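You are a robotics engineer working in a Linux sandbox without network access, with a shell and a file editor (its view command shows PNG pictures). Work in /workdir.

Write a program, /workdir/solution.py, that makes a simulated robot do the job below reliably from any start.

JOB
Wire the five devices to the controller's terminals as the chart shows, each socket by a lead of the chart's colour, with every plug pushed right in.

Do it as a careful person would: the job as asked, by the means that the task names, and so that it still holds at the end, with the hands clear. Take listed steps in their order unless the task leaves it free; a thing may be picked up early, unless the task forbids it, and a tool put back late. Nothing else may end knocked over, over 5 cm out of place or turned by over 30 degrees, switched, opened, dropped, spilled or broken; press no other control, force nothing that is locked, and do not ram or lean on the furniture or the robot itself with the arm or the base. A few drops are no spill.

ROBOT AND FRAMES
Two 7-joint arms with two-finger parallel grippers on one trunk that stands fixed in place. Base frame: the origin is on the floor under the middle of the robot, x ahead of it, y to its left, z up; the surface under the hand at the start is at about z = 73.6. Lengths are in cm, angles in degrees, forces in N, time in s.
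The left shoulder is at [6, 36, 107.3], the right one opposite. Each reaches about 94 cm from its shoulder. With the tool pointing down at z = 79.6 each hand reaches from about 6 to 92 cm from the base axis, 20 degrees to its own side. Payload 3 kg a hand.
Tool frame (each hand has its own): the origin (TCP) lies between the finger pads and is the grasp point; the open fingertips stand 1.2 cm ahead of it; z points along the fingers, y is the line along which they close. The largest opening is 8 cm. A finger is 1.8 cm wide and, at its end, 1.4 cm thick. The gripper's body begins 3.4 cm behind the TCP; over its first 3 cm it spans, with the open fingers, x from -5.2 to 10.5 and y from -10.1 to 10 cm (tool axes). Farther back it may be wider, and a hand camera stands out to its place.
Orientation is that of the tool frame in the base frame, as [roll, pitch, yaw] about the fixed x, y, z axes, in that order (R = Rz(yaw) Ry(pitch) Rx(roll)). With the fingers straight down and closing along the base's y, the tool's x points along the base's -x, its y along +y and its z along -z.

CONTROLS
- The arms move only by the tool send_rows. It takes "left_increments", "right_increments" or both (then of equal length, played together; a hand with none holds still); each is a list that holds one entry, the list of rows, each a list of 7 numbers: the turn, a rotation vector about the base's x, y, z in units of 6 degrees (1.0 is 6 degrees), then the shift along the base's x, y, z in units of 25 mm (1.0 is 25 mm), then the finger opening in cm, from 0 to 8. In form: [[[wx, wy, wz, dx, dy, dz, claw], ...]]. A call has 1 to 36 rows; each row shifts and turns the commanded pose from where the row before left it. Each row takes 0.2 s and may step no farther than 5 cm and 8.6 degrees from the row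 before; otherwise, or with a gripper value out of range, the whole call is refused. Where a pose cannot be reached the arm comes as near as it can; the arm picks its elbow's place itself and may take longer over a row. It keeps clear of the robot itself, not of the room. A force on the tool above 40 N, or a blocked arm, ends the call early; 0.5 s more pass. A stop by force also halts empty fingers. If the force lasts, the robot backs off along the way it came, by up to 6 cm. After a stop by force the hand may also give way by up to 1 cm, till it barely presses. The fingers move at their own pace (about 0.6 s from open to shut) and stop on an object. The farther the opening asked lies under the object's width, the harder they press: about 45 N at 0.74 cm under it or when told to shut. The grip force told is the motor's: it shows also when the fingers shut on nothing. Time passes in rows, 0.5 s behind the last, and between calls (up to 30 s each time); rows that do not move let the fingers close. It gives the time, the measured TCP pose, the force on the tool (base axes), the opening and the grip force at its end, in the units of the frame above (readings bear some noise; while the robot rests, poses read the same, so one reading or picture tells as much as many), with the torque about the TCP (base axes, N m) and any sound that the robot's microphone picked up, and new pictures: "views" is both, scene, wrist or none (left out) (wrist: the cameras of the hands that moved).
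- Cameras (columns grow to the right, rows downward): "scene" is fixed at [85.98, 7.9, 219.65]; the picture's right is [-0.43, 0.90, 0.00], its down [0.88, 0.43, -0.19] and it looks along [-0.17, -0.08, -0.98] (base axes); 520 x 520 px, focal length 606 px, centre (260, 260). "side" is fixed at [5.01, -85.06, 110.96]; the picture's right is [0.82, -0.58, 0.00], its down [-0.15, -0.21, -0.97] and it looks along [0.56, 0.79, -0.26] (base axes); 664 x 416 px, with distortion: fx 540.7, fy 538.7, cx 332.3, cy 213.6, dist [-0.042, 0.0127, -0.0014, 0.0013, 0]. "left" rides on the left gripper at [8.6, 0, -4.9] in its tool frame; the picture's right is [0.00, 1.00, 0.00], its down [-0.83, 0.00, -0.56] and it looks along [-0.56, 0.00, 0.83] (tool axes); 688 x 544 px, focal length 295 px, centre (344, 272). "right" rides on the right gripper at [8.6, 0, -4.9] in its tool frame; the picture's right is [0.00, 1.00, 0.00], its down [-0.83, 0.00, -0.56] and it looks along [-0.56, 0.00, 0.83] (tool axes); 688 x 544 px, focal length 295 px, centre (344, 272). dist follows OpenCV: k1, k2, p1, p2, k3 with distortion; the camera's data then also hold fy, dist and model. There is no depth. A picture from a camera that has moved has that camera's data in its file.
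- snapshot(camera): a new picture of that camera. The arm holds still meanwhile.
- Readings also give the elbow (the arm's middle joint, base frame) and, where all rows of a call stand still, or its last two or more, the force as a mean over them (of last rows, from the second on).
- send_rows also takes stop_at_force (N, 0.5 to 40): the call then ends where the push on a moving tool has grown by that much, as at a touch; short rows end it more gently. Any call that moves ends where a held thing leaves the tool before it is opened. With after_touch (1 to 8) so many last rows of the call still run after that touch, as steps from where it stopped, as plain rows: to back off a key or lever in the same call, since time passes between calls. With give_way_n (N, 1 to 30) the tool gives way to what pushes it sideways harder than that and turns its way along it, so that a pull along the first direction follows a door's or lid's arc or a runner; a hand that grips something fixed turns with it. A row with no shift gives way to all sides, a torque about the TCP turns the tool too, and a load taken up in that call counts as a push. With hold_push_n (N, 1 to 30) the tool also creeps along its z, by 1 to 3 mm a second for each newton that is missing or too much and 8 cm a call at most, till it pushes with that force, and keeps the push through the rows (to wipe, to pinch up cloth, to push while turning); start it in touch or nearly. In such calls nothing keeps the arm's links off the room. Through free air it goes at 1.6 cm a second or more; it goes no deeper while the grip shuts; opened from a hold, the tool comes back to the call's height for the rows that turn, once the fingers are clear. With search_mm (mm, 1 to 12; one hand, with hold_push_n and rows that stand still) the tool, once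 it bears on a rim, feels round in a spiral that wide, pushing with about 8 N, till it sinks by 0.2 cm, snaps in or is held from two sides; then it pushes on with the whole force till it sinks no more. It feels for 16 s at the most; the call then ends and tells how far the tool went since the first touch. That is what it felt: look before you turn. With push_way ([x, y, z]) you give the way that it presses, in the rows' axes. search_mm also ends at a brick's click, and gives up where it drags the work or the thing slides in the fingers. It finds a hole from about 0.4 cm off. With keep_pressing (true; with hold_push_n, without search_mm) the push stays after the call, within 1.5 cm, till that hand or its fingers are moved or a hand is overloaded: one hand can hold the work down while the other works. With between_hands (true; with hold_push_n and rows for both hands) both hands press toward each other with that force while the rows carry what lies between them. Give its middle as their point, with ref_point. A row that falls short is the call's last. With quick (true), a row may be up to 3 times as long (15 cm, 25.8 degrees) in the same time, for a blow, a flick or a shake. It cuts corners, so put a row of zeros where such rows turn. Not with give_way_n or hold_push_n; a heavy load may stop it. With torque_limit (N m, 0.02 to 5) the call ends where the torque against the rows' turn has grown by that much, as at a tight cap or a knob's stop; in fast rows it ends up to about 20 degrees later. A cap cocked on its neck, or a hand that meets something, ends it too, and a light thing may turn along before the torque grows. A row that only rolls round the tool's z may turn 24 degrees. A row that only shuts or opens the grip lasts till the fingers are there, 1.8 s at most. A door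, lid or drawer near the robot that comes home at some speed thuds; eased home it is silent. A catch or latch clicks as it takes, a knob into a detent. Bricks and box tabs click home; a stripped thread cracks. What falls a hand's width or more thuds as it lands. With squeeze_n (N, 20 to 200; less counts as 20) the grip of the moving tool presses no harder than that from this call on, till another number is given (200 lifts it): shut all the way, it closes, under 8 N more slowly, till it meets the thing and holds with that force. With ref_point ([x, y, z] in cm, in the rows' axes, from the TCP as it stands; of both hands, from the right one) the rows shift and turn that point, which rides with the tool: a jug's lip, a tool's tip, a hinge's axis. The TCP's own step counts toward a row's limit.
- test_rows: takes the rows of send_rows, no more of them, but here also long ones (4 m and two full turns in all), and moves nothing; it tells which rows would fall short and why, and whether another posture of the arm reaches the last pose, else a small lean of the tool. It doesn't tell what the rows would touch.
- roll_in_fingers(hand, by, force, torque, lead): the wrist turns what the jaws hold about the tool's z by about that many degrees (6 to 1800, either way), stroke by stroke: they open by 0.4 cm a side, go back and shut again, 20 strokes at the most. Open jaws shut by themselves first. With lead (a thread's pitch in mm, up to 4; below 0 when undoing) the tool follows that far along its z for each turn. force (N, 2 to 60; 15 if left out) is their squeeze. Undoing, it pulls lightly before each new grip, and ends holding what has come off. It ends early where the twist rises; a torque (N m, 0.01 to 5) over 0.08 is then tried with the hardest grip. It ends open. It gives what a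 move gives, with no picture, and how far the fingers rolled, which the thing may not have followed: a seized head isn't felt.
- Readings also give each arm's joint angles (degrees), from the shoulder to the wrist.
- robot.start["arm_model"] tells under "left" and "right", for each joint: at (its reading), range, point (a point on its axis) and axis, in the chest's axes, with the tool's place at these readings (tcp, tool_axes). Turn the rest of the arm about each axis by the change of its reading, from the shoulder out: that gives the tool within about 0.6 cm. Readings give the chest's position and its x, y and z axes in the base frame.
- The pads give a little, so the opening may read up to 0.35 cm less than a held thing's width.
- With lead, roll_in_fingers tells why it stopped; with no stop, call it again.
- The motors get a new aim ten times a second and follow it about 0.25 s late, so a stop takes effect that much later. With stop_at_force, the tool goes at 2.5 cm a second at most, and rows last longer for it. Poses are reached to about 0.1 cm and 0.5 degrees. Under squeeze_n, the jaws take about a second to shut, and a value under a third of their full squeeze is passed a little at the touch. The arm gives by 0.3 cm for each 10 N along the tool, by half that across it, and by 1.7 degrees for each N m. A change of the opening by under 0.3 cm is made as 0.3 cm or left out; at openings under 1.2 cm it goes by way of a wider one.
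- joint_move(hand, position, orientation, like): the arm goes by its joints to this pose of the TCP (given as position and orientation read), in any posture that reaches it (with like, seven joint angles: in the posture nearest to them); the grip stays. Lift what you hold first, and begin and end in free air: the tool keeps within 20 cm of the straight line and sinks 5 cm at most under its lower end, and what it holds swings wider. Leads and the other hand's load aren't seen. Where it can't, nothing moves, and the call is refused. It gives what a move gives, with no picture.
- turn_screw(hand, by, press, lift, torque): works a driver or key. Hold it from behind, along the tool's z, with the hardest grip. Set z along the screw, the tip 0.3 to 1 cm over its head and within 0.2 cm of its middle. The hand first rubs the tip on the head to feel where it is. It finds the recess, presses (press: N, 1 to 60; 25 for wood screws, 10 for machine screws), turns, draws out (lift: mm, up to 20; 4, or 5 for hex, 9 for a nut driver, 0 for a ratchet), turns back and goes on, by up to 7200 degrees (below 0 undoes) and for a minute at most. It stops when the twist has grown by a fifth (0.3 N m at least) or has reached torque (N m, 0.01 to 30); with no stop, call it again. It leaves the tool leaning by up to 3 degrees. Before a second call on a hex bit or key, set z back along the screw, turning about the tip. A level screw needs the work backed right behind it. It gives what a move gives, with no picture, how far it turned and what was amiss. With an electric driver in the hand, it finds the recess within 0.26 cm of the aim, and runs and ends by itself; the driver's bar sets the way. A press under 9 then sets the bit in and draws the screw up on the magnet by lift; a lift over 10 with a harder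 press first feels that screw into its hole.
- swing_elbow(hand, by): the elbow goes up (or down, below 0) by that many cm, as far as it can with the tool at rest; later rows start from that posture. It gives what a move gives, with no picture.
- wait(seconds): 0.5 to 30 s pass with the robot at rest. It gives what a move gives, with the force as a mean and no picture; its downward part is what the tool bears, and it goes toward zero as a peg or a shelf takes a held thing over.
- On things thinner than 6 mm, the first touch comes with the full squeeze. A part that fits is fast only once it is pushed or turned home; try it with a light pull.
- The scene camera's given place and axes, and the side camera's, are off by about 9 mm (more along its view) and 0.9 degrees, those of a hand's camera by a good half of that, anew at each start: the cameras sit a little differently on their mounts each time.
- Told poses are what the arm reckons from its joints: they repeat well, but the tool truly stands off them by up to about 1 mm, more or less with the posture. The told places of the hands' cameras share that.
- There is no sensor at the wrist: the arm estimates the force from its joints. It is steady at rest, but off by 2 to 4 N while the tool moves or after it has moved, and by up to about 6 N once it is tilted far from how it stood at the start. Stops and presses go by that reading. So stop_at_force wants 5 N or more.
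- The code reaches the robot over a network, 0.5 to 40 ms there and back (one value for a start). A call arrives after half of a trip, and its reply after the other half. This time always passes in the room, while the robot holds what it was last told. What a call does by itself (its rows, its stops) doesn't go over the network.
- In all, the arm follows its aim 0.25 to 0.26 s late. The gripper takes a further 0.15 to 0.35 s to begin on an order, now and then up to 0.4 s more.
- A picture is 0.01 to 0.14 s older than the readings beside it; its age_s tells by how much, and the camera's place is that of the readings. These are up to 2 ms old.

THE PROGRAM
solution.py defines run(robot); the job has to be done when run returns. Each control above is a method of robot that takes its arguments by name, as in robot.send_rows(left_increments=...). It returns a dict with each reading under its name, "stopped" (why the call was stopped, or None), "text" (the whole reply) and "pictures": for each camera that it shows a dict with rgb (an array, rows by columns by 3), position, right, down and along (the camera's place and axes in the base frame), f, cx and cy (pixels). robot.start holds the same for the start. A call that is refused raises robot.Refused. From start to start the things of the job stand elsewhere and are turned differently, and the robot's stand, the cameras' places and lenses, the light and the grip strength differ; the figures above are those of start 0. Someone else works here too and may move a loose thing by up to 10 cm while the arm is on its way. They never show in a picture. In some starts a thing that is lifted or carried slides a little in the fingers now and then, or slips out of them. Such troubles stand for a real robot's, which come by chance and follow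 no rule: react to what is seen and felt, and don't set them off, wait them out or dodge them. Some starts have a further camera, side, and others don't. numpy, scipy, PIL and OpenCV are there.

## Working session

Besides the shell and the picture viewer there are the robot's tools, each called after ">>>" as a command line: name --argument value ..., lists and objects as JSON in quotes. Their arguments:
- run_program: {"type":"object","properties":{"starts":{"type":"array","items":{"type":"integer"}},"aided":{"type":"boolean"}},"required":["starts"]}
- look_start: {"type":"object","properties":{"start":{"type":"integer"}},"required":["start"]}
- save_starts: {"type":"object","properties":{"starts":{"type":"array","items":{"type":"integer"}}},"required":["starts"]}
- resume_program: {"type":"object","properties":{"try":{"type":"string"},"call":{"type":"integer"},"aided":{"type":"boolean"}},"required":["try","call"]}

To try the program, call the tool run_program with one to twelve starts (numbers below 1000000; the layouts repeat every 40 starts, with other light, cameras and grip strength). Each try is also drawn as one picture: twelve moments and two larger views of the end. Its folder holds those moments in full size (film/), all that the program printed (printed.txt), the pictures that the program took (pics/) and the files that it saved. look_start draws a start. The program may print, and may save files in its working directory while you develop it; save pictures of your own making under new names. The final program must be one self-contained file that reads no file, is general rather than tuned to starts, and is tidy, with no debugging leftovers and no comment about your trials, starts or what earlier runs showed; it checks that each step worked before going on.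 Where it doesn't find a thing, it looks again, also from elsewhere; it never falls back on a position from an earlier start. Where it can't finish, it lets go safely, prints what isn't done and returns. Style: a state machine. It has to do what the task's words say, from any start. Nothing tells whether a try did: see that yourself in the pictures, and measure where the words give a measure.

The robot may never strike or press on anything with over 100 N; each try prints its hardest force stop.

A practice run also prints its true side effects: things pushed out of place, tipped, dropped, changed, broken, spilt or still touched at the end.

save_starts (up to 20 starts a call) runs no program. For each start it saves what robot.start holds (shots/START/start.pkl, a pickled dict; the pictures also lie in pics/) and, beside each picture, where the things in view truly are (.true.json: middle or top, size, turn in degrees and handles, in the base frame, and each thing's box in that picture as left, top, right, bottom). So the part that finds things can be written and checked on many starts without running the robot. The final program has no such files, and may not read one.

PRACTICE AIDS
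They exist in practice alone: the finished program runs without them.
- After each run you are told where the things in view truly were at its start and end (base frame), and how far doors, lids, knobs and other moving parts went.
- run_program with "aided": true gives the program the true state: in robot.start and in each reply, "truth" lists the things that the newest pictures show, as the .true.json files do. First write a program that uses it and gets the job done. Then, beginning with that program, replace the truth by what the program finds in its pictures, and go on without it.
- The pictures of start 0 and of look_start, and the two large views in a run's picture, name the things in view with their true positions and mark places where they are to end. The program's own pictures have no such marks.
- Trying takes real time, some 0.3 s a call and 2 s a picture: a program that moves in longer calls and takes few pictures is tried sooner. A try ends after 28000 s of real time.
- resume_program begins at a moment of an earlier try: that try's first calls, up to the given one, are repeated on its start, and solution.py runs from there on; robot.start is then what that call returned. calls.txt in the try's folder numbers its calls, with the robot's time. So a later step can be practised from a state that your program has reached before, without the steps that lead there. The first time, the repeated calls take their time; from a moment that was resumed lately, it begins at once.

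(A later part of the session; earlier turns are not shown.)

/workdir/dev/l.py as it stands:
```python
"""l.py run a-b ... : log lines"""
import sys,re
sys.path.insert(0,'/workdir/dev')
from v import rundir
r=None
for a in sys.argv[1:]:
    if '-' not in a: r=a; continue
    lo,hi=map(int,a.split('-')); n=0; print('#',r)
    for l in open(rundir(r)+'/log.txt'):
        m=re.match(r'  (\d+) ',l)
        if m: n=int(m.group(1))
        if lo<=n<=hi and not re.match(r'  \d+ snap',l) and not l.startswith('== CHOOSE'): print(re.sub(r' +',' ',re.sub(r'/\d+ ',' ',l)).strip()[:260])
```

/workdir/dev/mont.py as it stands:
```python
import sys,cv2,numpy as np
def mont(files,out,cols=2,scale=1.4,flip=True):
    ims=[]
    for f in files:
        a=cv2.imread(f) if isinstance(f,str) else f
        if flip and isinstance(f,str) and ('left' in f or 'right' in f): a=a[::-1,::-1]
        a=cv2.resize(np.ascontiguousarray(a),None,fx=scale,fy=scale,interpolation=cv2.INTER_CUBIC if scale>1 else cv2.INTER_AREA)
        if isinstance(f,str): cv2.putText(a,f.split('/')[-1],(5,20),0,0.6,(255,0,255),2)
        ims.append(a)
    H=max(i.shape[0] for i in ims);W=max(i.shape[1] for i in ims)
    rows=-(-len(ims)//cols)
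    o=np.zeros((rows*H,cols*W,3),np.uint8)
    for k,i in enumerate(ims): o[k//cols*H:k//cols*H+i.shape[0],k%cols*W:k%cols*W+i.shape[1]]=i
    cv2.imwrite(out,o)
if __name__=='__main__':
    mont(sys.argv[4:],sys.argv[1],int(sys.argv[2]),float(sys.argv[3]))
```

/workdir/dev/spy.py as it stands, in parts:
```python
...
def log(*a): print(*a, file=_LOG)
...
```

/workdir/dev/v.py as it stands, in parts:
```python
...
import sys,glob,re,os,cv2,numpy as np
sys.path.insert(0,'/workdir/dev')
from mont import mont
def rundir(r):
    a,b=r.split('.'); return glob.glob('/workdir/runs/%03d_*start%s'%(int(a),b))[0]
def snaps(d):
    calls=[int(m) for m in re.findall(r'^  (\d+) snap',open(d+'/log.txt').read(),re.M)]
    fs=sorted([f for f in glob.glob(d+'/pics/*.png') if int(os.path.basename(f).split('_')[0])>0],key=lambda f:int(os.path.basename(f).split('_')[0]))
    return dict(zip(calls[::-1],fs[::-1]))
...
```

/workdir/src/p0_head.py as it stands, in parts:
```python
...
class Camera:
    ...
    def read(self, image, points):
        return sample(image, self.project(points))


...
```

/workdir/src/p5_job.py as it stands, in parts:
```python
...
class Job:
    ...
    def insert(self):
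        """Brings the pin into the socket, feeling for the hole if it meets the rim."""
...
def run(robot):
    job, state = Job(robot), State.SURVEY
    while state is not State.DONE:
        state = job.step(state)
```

View /workdir/tmp/m.png

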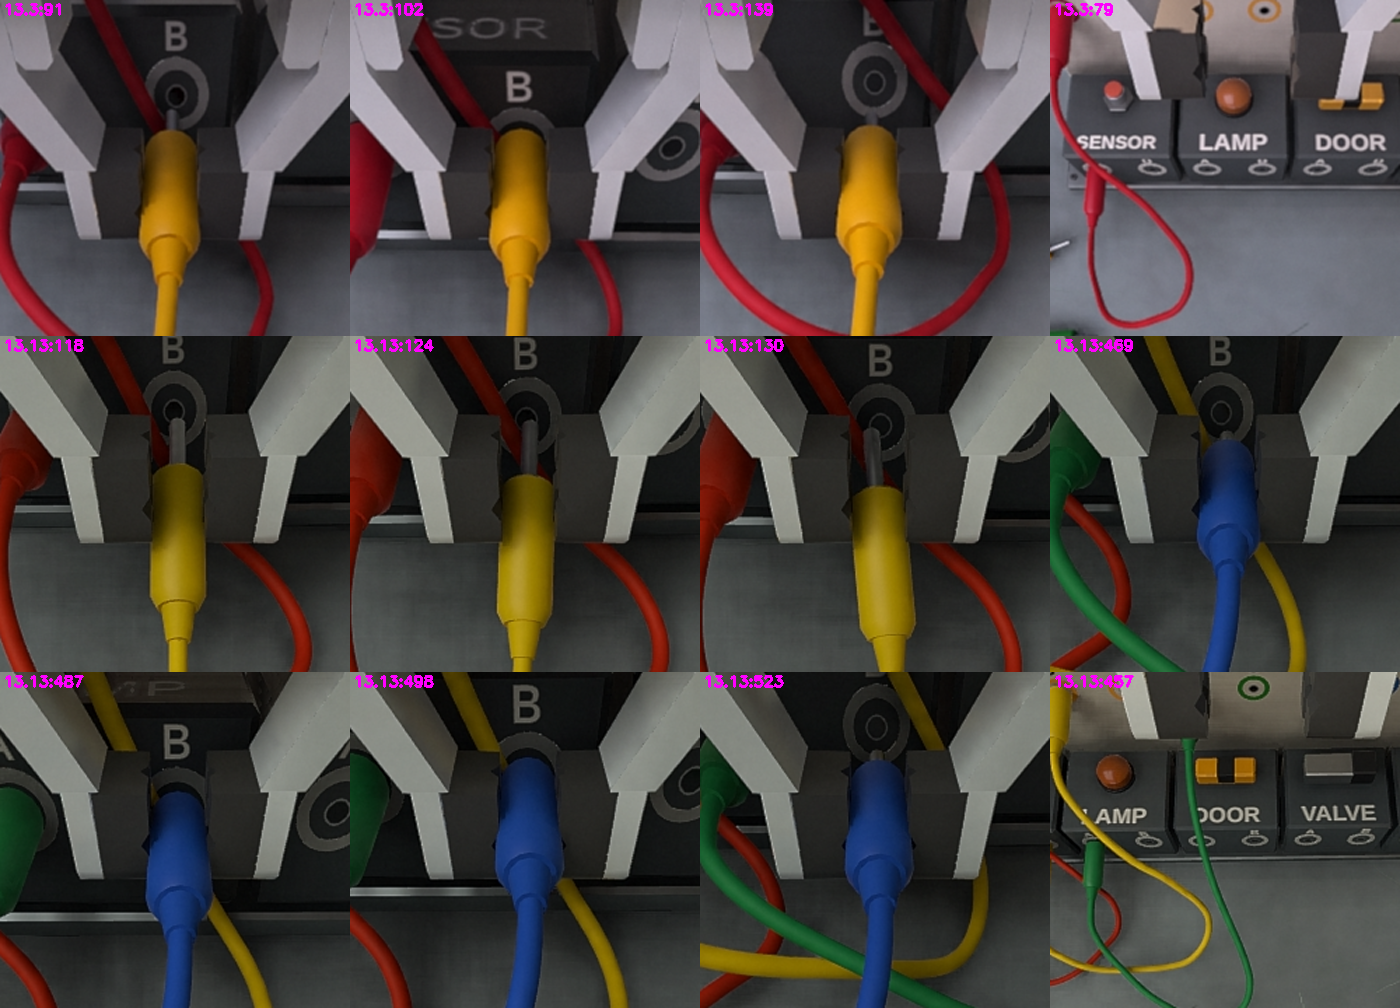

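```bash
cd /workdir && cat > dev/ins.py <<'E'
"""ins.py [-b] run... : one line for each insertion"""
import sys,re,glob
sys.path.insert(0,'/workdir/dev')
from v import rundir
bad='-b' in sys.argv
for r in [a for a in sys.argv[1:] if a[0]!='-']:
  for d in ([rundir(r)] if '.' in r else sorted(glob.glob('/workdir/runs/%03d_*'%int(r)))):
    print('#',d.split('/')[-1]); t=open(d+'/log.txt').read(); F=[]
    for m in re.finditer(r'== ALIGN (\w+) try (\d+) off (\[.*?\]) lean (\S+).*\n((?:  .*\n)*)== INSERT.* off (\[.*?\]) lean (\S+) skew (\S+)\n((?:  .*\n|== PRESS.*\n|== REGRIP.*\n)*)== (\w+)',t):
        s=re.search(r'(\d+) snap',m[5])[1]; ag=re.findall(r'\[(\S+)\s+\S+\s*\]\n',m[5]); srch=re.search(r'touch: (\[.*?\])',m[9])
        sh=re.findall(r'== (\w)\w+ .*short (\S+)',m[9]); f=re.search(r'F\[\s*(\S+).*snap',m[9])
        if f: F.append(f[1])
        if bad and m[10]=='RELEASE': continue
        print(m[1],s,'lean',m[4],'>',m[7],'sk',m[8],'off',re.sub(' +',' ',m[6]),'ag',ag[-1:],srch[1] if srch else '',' '.join(a+b for a,b in sh),m[10][:3])
    print('F',*F)
E
python3 dev/ins.py 13.0 13.13
```

```text
# 013_start0
D0 36 lean 0.0 > -0.3 sk 0.0 off [-0.16 0.03 0.59] ag ['1.'] [1.04, -0.05, 0.02] P0.48 REL
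T0 56 lean -0.1 > -0.7 sk -0.0 off [-0.08 0.03 0.6 ] ag ['1.'] [1.45, -0.07, 0.03] P0.10 REL
D1 137 lean 0.0 > -2.3 sk -1.0 off [-0.07 0.04 0.55] ag ['0.99'] [0.92, -0.01, 0.26] P0.71 REL
T2 160 lean 0.1 > -1.7 sk -0.1 off [-0.01 0.02 0.63] ag ['0.99'] [1.1, -0.03, 0.05] P0.43 REL
D2 183 lean 15.1 > 22.3 sk 2.9 off [-0.58 -0.03 1.03] ag ['0.88'] [0.49, -0.18, -0.36] P1.06 ALI
D2 217 lean 15.2 > 17.5 sk 1.1 off [-0.41 -0.01 0.54] ag ['0.91'] [0.68, -0.13, -0.18] P1.09 ALI
T4 256 lean 0.2 > 2.5 sk 0.5 off [-0.09 0.02 0.65] ag ['0.93']  P0.85 REL
D3 282 lean -0.1 > -0.9 sk 0.4 off [-0.14 0.02 0.63] ag ['1.'] [1.1, -0.05, 0.01] P0.35 REL
T7 304 lean -0.2 > -0.4 sk 0.1 off [-0.03 0.03 0.63] ag ['0.99']  P0.81 REL
D4 346 lean 15.0 > 14.7 sk -0.2 off [-0.4 0.02 0.93] ag ['0.99'] [0.51, -0.12, -0.1] P0.68 R0.69 P0.69 REL
T1 374 lean 0.1 > -1.1 sk 0.1 off [-0.06 0.04 0.6 ] ag ['1.'] [0.83, -0.05, 0.05] P0.69 REL
D5 437 lean 0.1 > -0.4 sk 0.2 off [-0.01 0.02 0.5 ] ag ['0.99'] [0.54, 0.0, 0.03] P0.60 REL
T3 460 lean -0.1 > -5.1 sk 0.1 off [0.06 0.08 0.58] ag ['0.98'] [0.52, 0.02, 0.38] P1.24 REL
D6 486 lean 0.1 > -0.7 sk -0.5 off [-0.25 0.03 0.68] ag ['0.92']  P0.87 REL
T5 506 lean -0.0 > 2.7 sk -0.4 off [-0.09 0.04 0.65] ag ['0.93']  P0.85 REL
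D7 530 lean 15.2 > 16.1 sk 0.9 off [-0.59 0.02 0.99] ag ['0.98']  P0.79 R0.67 P0.67 REL
T8 555 lean 0.1 > -0.5 sk 0.1 off [0.03 0.04 0.62] ag ['0.99'] [0.95, -0.04, 0.08] P0.64 REL
D8 578 lean 15.1 > 15.4 sk 0.5 off [-0.68 0.05 1.02] ag ['0.9']  P0.90 R0.61 P0.61 REL
T6 606 lean -0.3 > 0.7 sk 0.3 off [-0.09 0.03 0.66] ag ['0.94']  P0.83 REL
D9 643 lean 0.0 > -0.7 sk -0.6 off [-0.06 0.06 0.57] ag ['0.99'] [1.22, -0.12, 0.06] P0.31 REL
T9 662 lean 0.2 > -0.3 sk 0.4 off [-0.04 0.03 0.61] ag ['0.99']  P0.78 REL
F -13 -2 -16 -15 -20 -26 -19 -21 -20 -20 -17 -12 -21 -8 -19 -23 -18 -10 -14
# 013_start13
D0 62 lean 0.1 > -0.3 sk 0.2 off [-0.03 -0.12 0.62] ag ['1.'] [0.58, 0.05, 0.02] P0.50 REL
T0 82 lean -0.1 > -0.4 sk 0.4 off [-0.05 -0.1 0.68] ag ['1.']  P0.77 REL
D1 118 lean 0.1 > -4.3 sk 0.2 off [ 0.98 -0.08 0.84] ag ['0.91'] [-0.02, 0.13, 0.11]  ALI
D1 130 lean -5.5 > -7.9 sk -2.7 off [ 1.36 -0.17 1.13] ag ['0.93'] [0.5, 0.08, -0.05]  ALI
D1 158 lean -2.7 > -7.1 sk -0.1 off [-0.09 -0.13 0.29] ag ['0.99']  P0.79 REL
T2 178 lean -0.1 > -4.0 sk -0.3 off [ 0.09 -0.08 0.69] ag ['0.97'] [0.54, 0.19, 0.22] P1.17 REL
D2 204 lean 14.9 > 12.7 sk 0.8 off [-0.72 -0.13 0.99] ag ['0.98'] [0.83, 0.11, -0.24] P0.56 ALI
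D2 220 lean 11.8 > 10.6 sk 0.1 off [-0.68 -0.09 1. ] ag ['0.98']  P0.78 ALI
D2 250 lean 14.9 > 16.3 sk 1.4 off [-0.33 -0.12 0.77] ag ['0.98'] [0.17, -0.27, -0.12]  ALI
D2 279 lean 14.9 > 16.4 sk 0.7 off [-0.43 -0.13 0.8 ] ag ['0.98'] [0.86, 0.06, -0.21] P0.66 ALI
D2 299 lean 16.1 > 16.2 sk 0.6 off [-0.23 -0.09 0.69] ag ['0.99'] [0.81, 0.14, -0.22] P0.89 ALI
D2 349 lean 14.8 > 18.6 sk 1.0 off [-0.56 -0.12 0.83] ag ['0.98'] [0.24, -0.33, 0.07] P1.30 R0.65 CHO
D2 376 lean 15.4 > 25.5 sk 0.2 off [ 0.38 -0.11 0.71] ag ['0.94'] [0.55, -0.08, 0.02]  ALI
D2 420 lean 15.0 > 18.6 sk 0.6 off [-0.5 -0.14 0.79] ag ['1.']  P0.84 R0.61 P0.61 REL
T4 446 lean 0.1 > 1.7 sk 1.0 off [-0.05 -0.09 0.64] ag ['0.99']  P0.77 REL
D3 469 lean 0.2 > 1.4 sk 0.6 off [-0. -0.1 0.73] ag ['0.99']  P0.85 R-0.31 P0.10 R-0.41 P0.10 R-0.41 P0.10 ALI
T7 545 lean 0.2 > 1.1 sk 0.9 off [-0.04 0.05 0.68] ag ['0.99']  P0.83 REL
D4 571 lean 14.6 > 12.0 sk -0.1 off [-0.41 -0.12 0.89] ag ['0.99'] [0.77, 0.05, -0.03] P0.71 ALI
T1 610 lean 0.1 > -0.1 sk 0.5 off [-0.01 -0.12 0.73] ag ['0.99']  P0.81 REL
D5 718 lean -0.4 > -5.1 sk -0.0 off [-0.05 -0.09 0.65] ag ['0.99']  P0.85 REL
T3 743 lean -0.1 > -0.1 sk 0.3 off [ 0.03 -0.11 0.67] ag ['0.99']  P0.83 REL
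D6 766 lean 0.1 > -0.9 sk -0.3 off [-0.12 0.03 0.67] ag ['0.99']  P0.78 REL
T5 787 lean -0.0 > 1.3 sk 0.6 off [-0.05 -0.11 0.68] ag ['0.99']  P0.82 R-0.40 P0.10 R-0.43 P0.10 R-0.42 P0.10 ALI
D7 869 lean 15.1 > 16.8 sk 0.1 off [-0.52 0.03 0.92] ag ['0.99']  P0.83 R0.66 P0.66 REL
T8 898 lean 0.1 > 0.8 sk 0.4 off [-0.01 -0. 0.59] ag ['0.99']  P0.84 REL
D8 920 lean 15.0 > 17.2 sk -0.3 off [-0.68 0.04 0.97] ag ['0.98'] [0.29, -0.1, 0.06] P1.16 R0.67 CHO
D8 980 lean 14.9 > 14.1 sk 0.3 off [-0.71 -0.01 1.23] ag ['0.97']  P0.87 R0.64 P0.64 REL
D8 1042 lean 14.9 > 13.5 sk 0.4 off [0.15 0.02 0.75] ag ['0.96']  P1.20 R0.66 P0.66 REL
D8 1108 lean 15.1 > 20.2 sk 0.5 off [-0.35 0.01 0.77] ag ['1.']  P0.84 ALI
D8 1146 lean 20.0 > 23.6 sk 0.7 off [-0.76 0.01 0.69] ag ['0.88'] [1.84, 0.2, 0.41] P-0.12 ALI
D8 1188 lean 14.8 > 19.8 sk 0.2 off [-0.41 0.05 0.84] ag ['0.98'] [0.45, 0.03, -0.01] P0.61 ALI
D8 1208 lean 21.6 > 19.8 sk 0.1 off [-0.34 0.06 0.81] ag ['0.98']  P0.91 ALI
D8 1231 lean 14.9 > 19.5 sk 0.5 off [-0.51 0.01 0.86] ag ['0.99']  P0.84 ALI
D8 1247 lean 20.3 > 20.0 sk 0.9 off [-0.18 0.01 0.68] ag ['0.99']  P0.87 ALI
D9 1283 lean 9.7 > 4.9 sk -0.2 off [-0.32 0.05 0.72] ag ['0.99']  P0.80 REL
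T9 1310 lean 0.4 > -2.0 sk 0.7 off [-0.01 0.01 0.62] ag ['0.99']  P0.77 REL
F -12 -16 -17 -16 -17 -19 -16 -21 -26 -14 -16 -24 -18 -19 -18 -24 -21
```

```bash
cd /workdir && python3 dev/l.py 13.13 204-226 349-364 571-581 920-934 1108-1115 | cut -c1-150;  python3 dev/v.py 13.13 4 1.4 crop=220,20,470,260 204 210 226 285 360 580 930 1114 1194 1237 801 832
```

```text
# 13.13
FIT green [-4.68 8.65 3.1 ] y-0.6 p1.7 d [ 0.16 -0.13 -0.02] dy-0.6 dp1.7 [0.98 0. ]
FIT green [-4.68 8.65 3.09] y-0.8 p2.2 d [ 0. -0. -0.01] dy-0.2 dp0.6 [0.98 0. ]
205 369.8 l[-4.84 9. 4. ] y1 t12.8 F[ 0 -1 1] w1.10
206 370.9 l[-4.32 8.94 3.96] y1 t12.5 F[-1 -1 1] w1.10
== INSERT D2 try 1 off [-0.72 -0.13 0.99] lean 12.7 skew 0.8
207 372.2 l[-3.86 8.93 3.96] y1 t12.8 F[-2 0 0] w1.10 STOP asked
208 377.0 l[-3.02 8.94 3.71] y1 t12.5 F[ 0 -1 1] w1.10 STOP it sank and bears again, or is held from two sides the left tool went since the first touc
== PRESS D2 try 1 short 0.56
209 377.7 l[-3.02 8.94 3.71] y1 t12.5 F[-1 -1 1] w1.10
FIT green [-2.92 8.88 3.14] y0.7 p-0.3 d [-1.09 0.02 -0.01] dy0.7 dp-0.3 [0.93 0. ]
211 379.9 l[-5.62 8.99 3.93] y1 t12.4 F[ 1 -1 1] w1.10
== ALIGN D2 try 1 off [-0.72 -0.13 0.99] lean 12.7 skew 0.8
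FIT green [-4.79 8.9 3.11] y-0.1 p0.4 d [-0.08 0.03 -0.01] dy-0.0 dp0.6 [0.97 0.01]
FIT green [-4.79 8.9 3.1 ] y-0.1 p0.6 d [ 0. -0. -0.01] dy0.0 dp0.3 [0.97 0.01]
213 381.2 l[-4.82 8.96 4.02] y1 t12.1 F[0 0 0] w1.10
214 382.4 l[-4.14 8.93 4.01] y1 t11.7 F[-1 0 0] w1.10
== INSERT D2 try 1 off [-0.64 -0.1 0.99] lean 11.8 skew 0.8
215 383.6 l[-3.83 8.93 3.95] y1 t11.7 F[-1 0 0] w1.10 STOP asked
216 388.6 l[-3. 8.9 3.74] y1 t11.5 F[-2 1 0] w1.10 STOP it sank and bears again, or is held from two sides the left tool went since the first touch: [
== PRESS D2 try 1 short 0.64
217 389.3 l[-3. 8.9 3.74] y1 t11.5 F[-1 1 0] w1.10
FIT green [-2.84 8.82 3.15] y0.9 p-0.3 d [-1.01 -0.03 -0.01] dy0.9 dp-0.3 [0.94 0. ]
219 391.6 l[-5.56 8.96 3.99] y1 t11.4 F[ 1 -1 1] w1.10
== ALIGN D2 try 1 off [-0.64 -0.1 0.99] lean 11.8 skew 0.8
FIT green [-4.69 8.88 3.15] y0.8 p0.8 d [ 0.04 0.01 -0. ] dy0.5 dp1.1 [0.98 0.01]
FIT green [-4.69 8.88 3.14] y0.9 p0.8 d [ 0.01 0. -0. ] dy0.1 dp0.0 [0.98 0.01]
221 392.9 l[-4.81 8.96 3.98] y0 t10.7 F[ 1 -1 1] w1.10
222 394.0 l[-4.28 8.95 4.08] y0 t10.7 F[ 0 -1 1] w1.10
== INSERT D2 try 1 off [-0.68 -0.09 1. ] lean 10.6 skew 0.1
223 395.3 l[-3.17 8.96 3.84] y0 t10.5 F[-6 0 0] w1.10
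== PRESS D2 try 1 short 0.78
224 396.0 l[-3.03 8.97 3.85] y0 t10.6 F[-7 0 0] w1.10
225 396.7 l[-3.03 8.97 3.84] y0 t10.7 F[-6 0 1] w1.10
FIT green [-2.7 8.86 3.15] y0.1 p-0.3 d [-0.87 0.01 -0.01] dy0.1 dp-0.3 [0.95 0. ]
# 13.13
FIT green [-4.76 8.71 3.14] y-0.6 p-3.5 d [-0.05 -0.11 0.01] dy-0.7 dp-3.7 [0.98 0.01]
FIT green [-4.79 8.71 3.15] y-0.9 p-3.6 d [-0.03 -0. 0.01] dy-0.3 dp-0.1 [0.98 0.01]
350 621.7 l[-4.73 8.93 3.79] y1 t18.7 F[-1 0 0] w1.10
351 622.8 l[-4.2 8.92 3.76] y1 t18.3 F[0 0 0] w1.10
== INSERT D2 try 5 off [-0.56 -0.12 0.83] lean 18.6 skew 1.0
352 624.0 l[-3.84 9.04 3.69] y1 t18.7 F[ 0 -1 1] w1.10 STOP asked
353 641.2 l[-3.63 8.62 3.79] y1 t18.9 F[-8 1 1] w1.10 the left tool went since the first touch: [0.24, -0.33, 0.07]
== PRESS D2 try 5 short 1.30
354 642.1 l[-3.53 8.64 3.59] y1 t18.4 F[-16 2 0] w1.10
355 642.8 l[-3.39 8.62 3.34] y1 t18.1 F[-19 3 -3] w1.10
356 643.5 l[-3.3 8.65 3.25] y1 t17.9 F[-22 3 -5] w1.10
357 644.2 l[-3.15 8.65 3.12] y1 t17.9 F[-22 4 -6] w1.10
358 644.9 l[-3. 8.61 3.03] y1 t18.0 F[-26 3 -7] w1.10
359 645.6 l[-2.98 8.6 3.03] y1 t18.0 F[-10 1 3] w1.10
FIT green [-1.06 8.57 3.18] y3.1 p0.2 d [ 0.77 -0.28 0.02] dy3.1 dp0.2 [0.98 0.24]
== REGRIP D2 try 5 short 0.65
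361 647.3 l[-3. 8.59 3.06] y1 t18.1 F[-1 0 1] w2.01
362 648.4 l[-3.22 9. 3.33] y-0 t19.7 F[0 0 1] w2.01
363 649.8 l[-3.23 9. 3.33] y-0 t19.7 F[0 0 1] w0.00
364 650.9 l[-3.23 9. 3.33] y-0 t19.7 F[0 0 1] w2.01
# 13.13
FIT red [-4.8 1.67 3.14] y0.0 p2.4 d [-0.11 -0.12 -0. ] dy0.1 dp2.4 [0.99 0.01]
FIT red [-4.82 1.67 3.14] y0.1 p2.6 d [-0.02 -0. -0. ] dy0.0 dp0.2 [0.99 0.01]
572 952.7 l[-4.5 1.9 3.93] y-0 t12.1 F[-1 -1 0] w1.10
573 953.8 l[-3.98 1.84 4.03] y-0 t12.1 F[-1 -1 0] w1.10
== INSERT D4 try 1 off [-0.41 -0.12 0.89] lean 12.0 skew -0.1
574 955.1 l[-3.64 1.84 3.84] y-0 t11.9 F[-2 -2 0] w1.10 STOP asked
575 963.0 l[-2.83 1.83 3.81] y-0 t15.3 F[-4 -2 -1] w1.10 STOP it sank and bears again, or is held from two sides the left tool went since the first to
== PRESS D4 try 1 short 0.71
576 963.7 l[-2.84 1.88 3.79] y-0 t15.7 F[-8 0 0] w1.10
577 964.4 l[-2.83 1.87 3.8 ] y0 t15.7 F[-11 2 1] w1.10
578 965.1 l[-2.84 1.86 3.8 ] y0 t15.6 F[-16 3 2] w1.10
579 965.8 l[-2.83 1.87 3.79] y-0 t15.7 F[-3 0 0] w1.10
FIT red [-2.57 1.8 3.15] y0.2 p-0.2 d [-0.74 0.03 -0.01] dy0.2 dp-0.2 [0.97 0.01]
581 967.9 l[-5.26 1.9 4.02] y-0 t11.6 F[-1 0 0] w1.10
== ALIGN D4 try 1 off [-0.41 -0.12 0.89] lean 12.0 skew -0.1
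# 13.13
FIT green [ -4.69 -12.35 3.06] y0.3 p-2.0 d [ 0. 0.04 -0.01] dy0.2 dp-1.9 [0.98 0. ]
FIT green [ -4.63 -12.35 3.05] y0.4 p-2.3 d [ 0.06 0. -0.01] dy0.1 dp-0.3 [0.98 0. ]
921 1466.8 r[ -4.89 -12.44 3.95] y0 t16.7 F[0 2 1] w1.10
922 1467.9 r[ -4.32 -12.46 3.84] y-1 t17.4 F[-4 3 0] w1.10
== INSERT D8 try 1 off [-0.68 0.04 0.97] lean 17.2 skew -0.3
923 1469.2 r[ -3.92 -12.39 3.83] y-0 t17.4 F[-1 2 1] w1.10 STOP asked
924 1486.1 r[ -3.62 -12.52 3.89] y0 t17.3 F[-7 5 0] w1.10 the right tool went since the first touch: [0.29, -0.1, 0.06]
== PRESS D8 try 1 short 1.16
925 1487.1 r[ -3.55 -12.47 3.72] y-0 t17.1 F[-15 2 -1] w1.10
926 1487.8 r[ -3.41 -12.48 3.53] y-0 t16.9 F[-19 1 -3] w1.10
927 1488.5 r[ -3.28 -12.47 3.4 ] y-0 t16.8 F[-21 1 -5] w1.10
928 1489.2 r[ -3.15 -12.45 3.26] y-0 t16.8 F[-22 0 -4] w1.10
929 1489.9 r[ -3.13 -12.44 3.26] y-1 t17.1 F[-7 1 2] w1.10
FIT green [ -0.29 -12.46 3.17] y1.1 p0.5 d [ 1.54 -0.07 0.01] dy1.1 dp0.5 [1. 0.24]
== REGRIP D8 try 1 short 0.67
931 1491.8 r[ -3.15 -12.43 3.3 ] y-0 t17.2 F[0 1 3] w2.01
932 1492.7 r[ -3.14 -12.62 3.48] y-0 t19.7 F[ 1 3 -1] w2.01
933 1494.0 r[ -3.15 -12.63 3.48] y-0 t19.7 F[ 1 3 -1] w0.00
934 1495.3 r[ -3.15 -12.62 3.49] y-0 t19.7 F[ 0 3 -1] w2.01
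# 13.13
FIT green [ -4.91 -12.47 3.27] y-0.3 p-4.8 d [-0.16 0.01 0.02] dy-0.4 dp-4.8 [0.99 0.01]
FIT green [ -4.97 -12.47 3.29] y-0.5 p-5.1 d [-0.07 -0. 0.02] dy-0.1 dp-0.3 [1. 0.01]
1109 1772.1 r[ -4.58 -12.36 3.81] y1 t20.0 F[-2 2 -1] w1.10
1110 1773.2 r[ -3.9 -12.37 3.74] y1 t20.3 F[0 1 1] w1.10
== INSERT D8 try 9 off [-0.35 0.01 0.77] lean 20.2 skew 0.5
1111 1774.6 r[ -2.96 -12.45 3.65] y1 t19.9 F[-7 1 0] w1.10
== PRESS D8 try 9 short 0.84
1112 1775.3 r[ -2.71 -12.42 3.64] y1 t19.8 F[-10 0 1] w1.10
1113 1776.0 r[ -2.71 -12.43 3.64] y1 t19.8 F[-5 0 1] w1.10
FIT green [ -2.58 -12.42 3.15] y0.3 p-0.3 d [-0.75 -0.02 -0.01] dy0.3 dp-0.3 [0.98 0. ]
1115 1778.3 r[ -5.31 -12.49 3.72] y1 t19.8 F[0 1 0] w1.10
== ALIGN D8 try 9 off [-0.35 0.01 0.77] lean 20.2 skew 0.5
```

View /workdir/tmp/m.png

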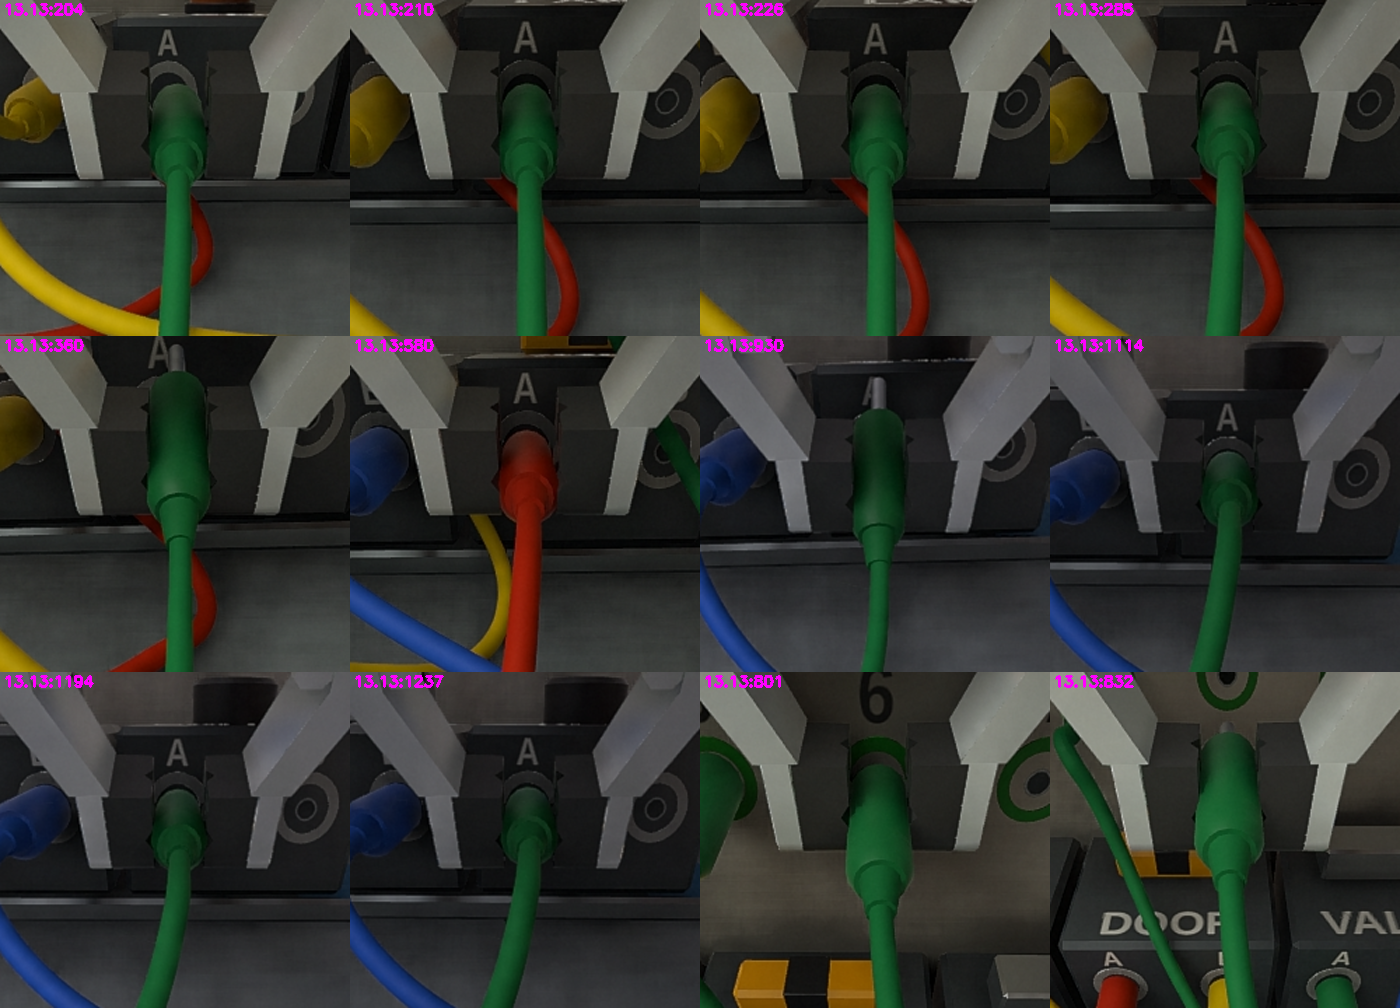

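```bash
cd /workdir && python3 dev/l.py 13.13 787-841 1283-1296 1310-1326| cut -c1-110 | sed 's/ w1\.[0-9]*//' | paste - - | cut -c1-190; grep -h "Gripp\|finger_force" -r runs/013_start13/calls.txt | head -3
```

```text
# 13.13	FIT green [-0.24 -1.87 9.69] y-0.2 p-1.5 d [-0.09 -0.11 -0.01] dy-0.6 dp-1.6 [0.99 0. ]
FIT green [-0.22 -1.87 9.68] y-0.3 p-1.3 d [ 0.02 -0. -0.01] dy-0.1 dp0.2 [0.99 0. ]	788 1301.5 l[ 2.13 -1.68 10.38] y0 t1.6 F[ 0 -3 -1]
789 1302.6 l[ 2.69 -1.66 10.37] y0 t0.9 F[-1 -2 -1]	== INSERT T5 try 1 off [-0.05 -0.11 0.68] lean 1.3 skew 0.6
790 1303.9 l[ 3.73 -1.74 10.26] y1 t1.2 F[-5 -2 -1]	== PRESS T5 try 1 short 0.82
791 1304.8 l[ 3.91 -1.71 10.29] y1 t1.1 F[-13 -1 0]	792 1305.5 l[ 3.99 -1.73 10.28] y1 t0.9 F[-21 1 2]
793 1306.2 l[ 4.08 -1.71 10.3 ] y1 t0.7 F[-24 2 2]	794 1306.9 l[ 4.27 -1.73 10.3 ] y1 t0.7 F[-25 0 2]
795 1307.6 l[ 4.38 -1.73 10.31] y1 t0.7 F[-25 1 2]	796 1308.4 l[ 4.49 -1.74 10.32] y1 t0.7 F[-25 1 2]
797 1309.1 l[ 4.62 -1.72 10.33] y1 t0.7 F[-24 2 2]	798 1309.8 l[ 4.81 -1.72 10.34] y1 t0.8 F[-24 2 3]
799 1310.5 l[ 4.96 -1.72 10.33] y1 t0.7 F[-23 2 2]	800 1311.2 l[ 4.95 -1.71 10.33] y1 t0.9 F[ 0 -2 -1]
FIT green [ 4.11 -1.82 9.67] y0.9 p0.0 d [-0.21 -0.05 -0. ] dy0.9 dp0.0 [0.99 0. ]	== REGRIP T5 try 1 short -0.40
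802 1312.6 l[ 4.95 -1.71 10.33] y1 t1.0 F[ 0 -3 -1] w2.01	803 1313.8 l[ 4.19 -1.69 10.02] y0 t-0.0 F[ 0 -3 -1] w2.01
804 1315.1 l[ 4.19 -1.68 10.02] y0 t-0.0 F[ 0 -2 -1]	== PRESS T5 try 1 short 0.10
805 1316.0 l[ 4.21 -1.71 10. ] y0 t-0.2 F[-16 1 3]	806 1316.7 l[ 4.24 -1.71 9.99] y0 t-0.4 F[-23 3 3]
807 1317.4 l[ 4.36 -1.7 9.98] y0 t-0.6 F[-23 3 3]	808 1318.1 l[ 4.51 -1.7 9.97] y0 t-0.6 F[-24 2 1]
809 1318.8 l[ 4.72 -1.69 9.95] y0 t-0.6 F[-23 2 2]	810 1319.5 l[ 4.72 -1.68 9.95] y0 t-0.7 F[ 0 -3 -1]
FIT green [ 4.06 -1.8 9.67] y0.3 p0.0 d [-0.27 -0.03 -0. ] dy0.3 dp0.0 [0.98 0. ]	== REGRIP T5 try 1 short -0.43
812 1320.8 l[ 4.72 -1.67 9.95] y-0 t-0.7 F[ 0 -3 -1]	813 1321.9 l[ 4.15 -1.75 9.95] y-0 t-0.3 F[ 1 -2 -1]
814 1323.2 l[ 4.09 -1.64 9.97] y-0 t-0.0 F[ 0 -1 -2]	== PRESS T5 try 1 short 0.10
815 1324.1 l[ 4.11 -1.69 9.97] y0 t-0.4 F[-21 5 2]	816 1324.8 l[ 4.18 -1.7 9.94] y0 t-0.5 F[-23 5 3]
817 1325.5 l[ 4.31 -1.7 9.91] y0 t-0.6 F[-23 4 2]	818 1326.3 l[ 4.46 -1.68 9.89] y0 t-0.6 F[-23 4 0]
819 1327.0 l[ 4.61 -1.7 9.91] y0 t-0.6 F[-23 4 1]	820 1327.7 l[ 4.61 -1.7 9.91] y0 t-0.7 F[-4 1 0]
FIT green [ 4.09 -1.81 9.67] y0.3 p-0.0 d [-0.23 -0.04 -0. ] dy0.3 dp-0.0 [0.99 0. ]	== REGRIP T5 try 1 short -0.42
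822 1329.5 l[ 4.61 -1.7 9.91] y0 t-0.7 F[ 0 -2 -1]	823 1330.5 l[ 4.16 -1.69 9.98] y0 t0.1 F[ 0 -2 -2]
824 1331.8 l[ 4.16 -1.69 9.99] y0 t0.1 F[ 0 -2 -2]	== PRESS T5 try 1 short 0.10
825 1332.7 l[ 4.16 -1.71 10. ] y0 t-0.2 F[-17 2 1]	826 1333.4 l[ 4.3 -1.73 9.95] y0 t-0.5 F[-23 4 3]
827 1334.1 l[ 4.41 -1.72 9.95] y0 t-0.5 F[-24 3 3]	828 1334.8 l[ 4.52 -1.72 9.9 ] y0 t-0.5 F[-24 3 3]
829 1335.5 l[ 4.7 -1.71 9.89] y0 t-0.6 F[-24 4 2]	830 1336.2 l[ 4.75 -1.7 9.88] y0 t-0.5 F[ 0 -3 -1]
831 1339.4 l[-0.51 -1.67 9.96] y0 t-0.1 F[ 1 -2 -2]	== ALIGN T5 try 1 off [-0.36 -0.08 0.32] lean 0.1 skew 0.2
FIT green [-0.97 -1.77 9.64] y0.0 p1.0 d [-0.83 -0.03 -0.01] dy-0.1 dp1.2 [0.99 0. ]	FIT green [-0.97 -1.77 9.64] y0.0 p1.1 d [ 0. -0. -0.] dy-0.0 dp0.1 [0.99 0. ]
833 1341.7 l[ 2.74 -1.68 9.98] y0 t-0.9 F[-1 -3 0]	834 1342.6 l[ 3.25 -1.69 9.97] y-0 t-1.1 F[-1 -2 -1]
== INSERT T5 try 1 off [ 0.46 -0.1 0.33] lean -1.2 skew 0.2	835 1343.9 l[ 4.24 -1.71 9.91] y0 t-1.6 F[-7 -1 -1]
== PRESS T5 try 1 short 0.85	836 1344.9 l[ 4.49 -1.69 9.92] y0 t-1.7 F[-11 1 -1]
837 1345.8 l[ 4.62 -1.73 9.92] y0 t-1.8 F[-17 1 0]	838 1346.5 l[ 4.9 -1.71 9.94] y0 t-1.8 F[-17 1 1]
839 1347.2 l[ 5.09 -1.72 9.92] y0 t-1.6 F[-17 2 1] heard: snap	840 1347.9 l[ 5.09 -1.72 9.92] y0 t-1.4 F[ 2 -1 -1]
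== RELEASE T5 try 1 short 0.00	841 1349.2 l[ 5.03 -1.79 9.93] y0 t-1.8 F[ 0 -1 -1]
# 13.13	FIT blue [ -4.91 -15.95 3.1 ] y0.3 p4.9 d [-0.13 0.05 0. ] dy0.2 dp4.8 [0.99 0.04]
FIT blue [ -4.91 -15.95 3.1 ] y0.4 p4.9 d [-0.01 0. 0. ] dy0.0 dp-0.0 [0.99 0.04]	1284 2054.4 r[ -4.34 -15.98 3.83] y-0 t5.0 F[0 2 0]
1285 2055.5 r[ -3.76 -15.91 3.83] y-0 t5.0 F[-2 2 0]	== INSERT D9 try 2 off [-0.32 0.05 0.72] lean 4.9 skew -0.2
1286 2056.8 r[ -2.71 -15.95 3.85] y-0 t4.6 F[-8 5 2]	== PRESS D9 try 2 short 0.80
1287 2057.8 r[ -2.61 -15.94 3.85] y-0 t4.4 F[-14 2 4]	1288 2058.5 r[ -2.52 -15.91 3.78] y-0 t4.1 F[-19 3 3]
1289 2059.2 r[ -2.45 -15.92 3.73] y-0 t4.0 F[-23 2 5]	1290 2059.9 r[ -2.33 -15.91 3.7 ] y-0 t3.7 F[-25 2 5]
1291 2060.6 r[ -2.27 -15.91 3.71] y-0 t3.7 F[-25 2 3]	1292 2061.3 r[ -2.1 -15.92 3.68] y-0 t3.6 F[-25 0 3]
1293 2062.0 r[ -2.04 -15.91 3.68] y-0 t3.7 F[-26 0 2]	1294 2062.7 r[ -1.91 -15.93 3.69] y-0 t3.7 F[-26 1 2]
1295 2063.4 r[ -1.65 -15.93 3.68] y-0 t3.8 F[-23 0 2]	1296 2064.2 r[ -1.49 -15.92 3.68] y-0 t3.8 F[-24 -1 2] heard: snap
# 13.13	FIT blue [ -0.28 -15.96 9.75] y-0.8 p2.1 d [-0.16 0.01 0. ] dy-0.6 dp2.4 [0.99 0. ]
FIT blue [ -0.28 -15.96 9.76] y-0.9 p2.1 d [-0. -0. 0.] dy-0.1 dp-0.0 [0.99 0. ]	1311 2086.2 r[ 2.12 -16. 10.28] y1 t-1.7 F[-3 3 1]
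1312 2087.3 r[ 2.82 -15.9 10.33] y1 t-2.3 F[-3 1 -1]	== INSERT T9 try 1 off [-0.01 0.01 0.62] lean -2.0 skew 0.7
1313 2088.6 r[ 3.86 -15.96 10.3 ] y1 t-1.9 F[-7 2 -3]	== PRESS T9 try 1 short 0.77
1314 2089.5 r[ 4. -15.95 10.29] y1 t-2.0 F[-15 0 1]	1315 2090.2 r[ 4.13 -15.93 10.26] y1 t-2.3 F[-21 -2 2]
1316 2090.9 r[ 4.2 -15.94 10.23] y1 t-2.5 F[-25 -3 4]	1317 2091.7 r[ 4.27 -15.97 10.23] y1 t-2.6 F[-26 -2 4]
1318 2092.4 r[ 4.4 -15.96 10.21] y1 t-2.6 F[-26 -2 4]	1319 2093.1 r[ 4.47 -15.93 10.2 ] y1 t-2.6 F[-26 -3 3]
1320 2093.8 r[ 4.64 -15.94 10.15] y1 t-2.7 F[-27 -2 3]	1321 2094.5 r[ 4.68 -15.94 10.14] y1 t-2.7 F[-28 -2 3]
1322 2095.2 r[ 4.89 -15.92 10.15] y1 t-2.6 F[-22 -2 2]	1323 2095.9 r[ 5.07 -15.95 10.14] y1 t-2.5 F[-21 -1 2] heard: snap
1324 2096.7 r[ 5.08 -15.95 10.15] y1 t-2.6 F[-5 1 2]	== RELEASE T9 try 1 short -0.45
1325 2098.0 r[ 5.08 -15.96 10.15] y1 t-2.6 F[-3 2 1] w2.01	1326 2099.5 r[ 5.41 -15.87 17.09] y1 t-2.6 F[0 2 0] w2.01
== INSPECT T9 try 1	
```

```bash
cd /workdir && python3 dev/l.py 13.13 56-61 851-858 943-949 688-693 1331-1331 13.3 381-387 567-574 | cut -c1-230;  python3 dev/v.py 13.13 3 0.66 850 857 942 950 13.3:380 388 569 579 582
```

```text
# 13.13
56 88.2 l[-13.68 24.16 3.42] y-98 t0.3 F[1 0 1] w1.98
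57 89.7 l[-13.6 24.1 1.27] y-98 t0.4 F[0 0 3] w1.98
58 91.0 l[-13.6 24.1 1.27] y-98 t0.4 F[1 0 2] w1.10
== CARRY D0 try 3 left cost 0.50 [-13.63 24.12 1.23] y-98 t0 red None
59 98.7 l[-9.97 6.48 25.92] y30 t-0.1 F[-1 -1 2] w1.10 heard: thud
60 100.5 l[-4.76 15.9 14.97] y0 t0.4 F[0 1 1] w1.10
61 103.4 l[-4.78 15.97 3.72] y-0 t0.2 F[-1 0 0] w1.10
== ALIGN D0 try 3 off [-0.12 0. 0.67] lean 0.1 skew 0.0
# 13.13
851 1366.7 r[ 8.15 -24.23 3.5 ] y85 t15.1 F[-1 2 0] w2.01
852 1368.2 r[ 8.2 -24.21 1.3 ] y85 t15.1 F[0 2 4] w2.01
853 1369.5 r[ 8.2 -24.22 1.3 ] y85 t15.1 F[0 2 3] w1.10
== CARRY D7 try 1 right cost 1.79 [ 8.18 -24.18 1.29] y85 t15 blue None
854 1370.7 r[ 7.14 -24.32 11.02] y85 t15.1 F[-1 3 1] w0.00 STOP the held thing left the tool
855 1371.8 r[ 7.15 -24.34 10.99] y85 t15.1 F[-2 2 0] w2.01
856 1373.3 r[ 7. -26.06 17.69] y85 t15.1 F[ 0 2 -1] w2.01
== CLEAR D7 try 2
857 1376.8 r[ -4.72 -15.78 22.27] y0 t-21.1 F[1 1 0] w2.01
== FIND_LEAD D7 try 2
# 13.13
943 1507.3 r[ -4.71 -12.86 3.52] y-8 t11.7 F[1 2 1] w2.32
944 1508.8 r[ -4.64 -12.88 1.31] y-8 t11.9 F[-1 1 1] w2.32
945 1510.2 r[ -4.57 -12.97 1.31] y-8 t11.9 F[-1 2 1] w1.10
== CARRY D8 try 2 right cost 1.07 [ -4.69 -12.9 1.28] y-8 t12 green None
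946 1512.0 r[ -4.65 -13.01 18.78] y-8 t11.8 F[ 0 2 -2] w0.00 STOP the held thing left the tool
947 1513.3 r[ -4.64 -12.99 18.82] y-8 t11.9 F[ 0 2 -1] w2.01
948 1514.8 r[ -6.05 -12.81 25.62] y-8 t11.8 F[ 0 0 -1] w2.01
== CLEAR D8 try 3
949 1516.8 r[ -4.74 -19.36 22.32] y-0 t-21.1 F[ 0 1 -1] w2.01
# 13.13
FIT yellow [-15.58 -20.55 0.59] y110.1 p-1.4 d [-0.01 -0.02 -0.01] dy-0.3 dp-1.4 [0.98 0. 0.99 0. ]
689 1128.5 l[-15.53 -20.81 3.45] y-249 t-0.2 F[ 0 -1 0] w2.81
690 1129.7 l[-15.58 -20.88 2.64] y-249 t-0.0 F[ 1 -1 -1] w2.81 left hand out of reach, approached as far as the arm can: row 3 (row 3: joint 3, 7 at its end (1 is at the sho
691 1130.6 l[-15.58 -20.88 2.66] y-249 t-0.0 F[ 1 -1 -1] w2.81
692 1132.1 l[-15.58 -20.85 9.56] y-249 t-0.0 F[ 0 -1 -1] w2.81
== CLEAR D5 try 7
== FIND_LEAD D5 try 7
693 1139.8 l[-9.97 47.96 25.79] y0 t-0.0 F[-1 -3 1] w2.81
# 13.13
1331 2109.6 r[-2.03 -9.3 22.48] y0 t-20.1 F[-1 2 2] w2.01 right hand out of reach, approached as far as the arm can: row 9 (row 9: the arm is stretched; short by 1.5 cm
# 13.3
381 557.6 r[ 6.54 -31.74 3.49] y89 t-0.5 F[-2 1 2] w2.79
382 559.1 r[ 6.62 -31.67 1.23] y89 t-0.6 F[-2 -1 2] w2.79
383 560.4 r[ 6.73 -31.62 1.22] y88 t-0.6 F[-3 0 0] w1.18
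== CARRY D6 try 1 right cost 0.18 [ 6.59 -31.71 1.23] y88 t-1 green None
384 562.0 r[ 6.63 -31.64 12.89] y88 t-0.6 F[-2 0 0] w0.00 STOP the held thing left the tool
385 563.3 r[ 6.63 -31.65 12.89] y88 t-0.6 F[-2 0 0] w2.01
386 564.8 r[ 6.68 -31.62 19.94] y88 t-0.6 F[-1 0 -1] w2.01
== CLEAR D6 try 2
387 568.3 r[ -4.7 -12.7 22.41] y0 t-20.8 F[-3 0 0] w2.01
# 13.3
568 808.1 r[ 21.22 -35.14 8.17] y124 t-14.7 F[-3 0 2] w2.39
570 809.5 r[ 21.42 -34.99 5.37] y123 t-27.3 F[-1 1 1] w2.39 STOP the arm was blocked the right forearm leant on something, up to 22 N | stops so far: 1
571 811.3 r[ 21.68 -35.52 6.53] y123 t-27.8 F[-1 0 1] w2.39 STOP the arm was blocked (forearm on something outside) the right forearm leant on something, up to 47 N | hardest press of base, trunk or arm so far: 44 N | stops so far
572 812.2 r[ 21.69 -35.53 6.55] y123 t-27.8 F[-1 0 1] w2.39 hardest press of base, trunk or arm so far: 44 N | stops so far: 2
573 813.7 r[ 19.85 -32.7 12.74] y123 t-28.0 F[-2 1 1] w2.39 hardest press of base, trunk or arm so far: 44 N | stops so far: 2
== CLEAR D9 try 2
574 818.2 r[ -4.77 -24.16 22.21] y-0 t-21.0 F[-2 -1 1] w2.39 hardest press of base, trunk or arm so far: 44 N | stops so far: 2Traceback (most recent call last):
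  File "/workdir/dev/v.py", line 17, in <module>
    f=snaps(rundir(r))[int(c)]; a=cv2.imread(f)
      ~~~~~~~~~~~~~~~~^^^^^^^^
KeyError: 857
```

View /workdir/tmp/m.png

```text
The path /workdir/tmp/m.png does not exist. Please provide a valid path.
```

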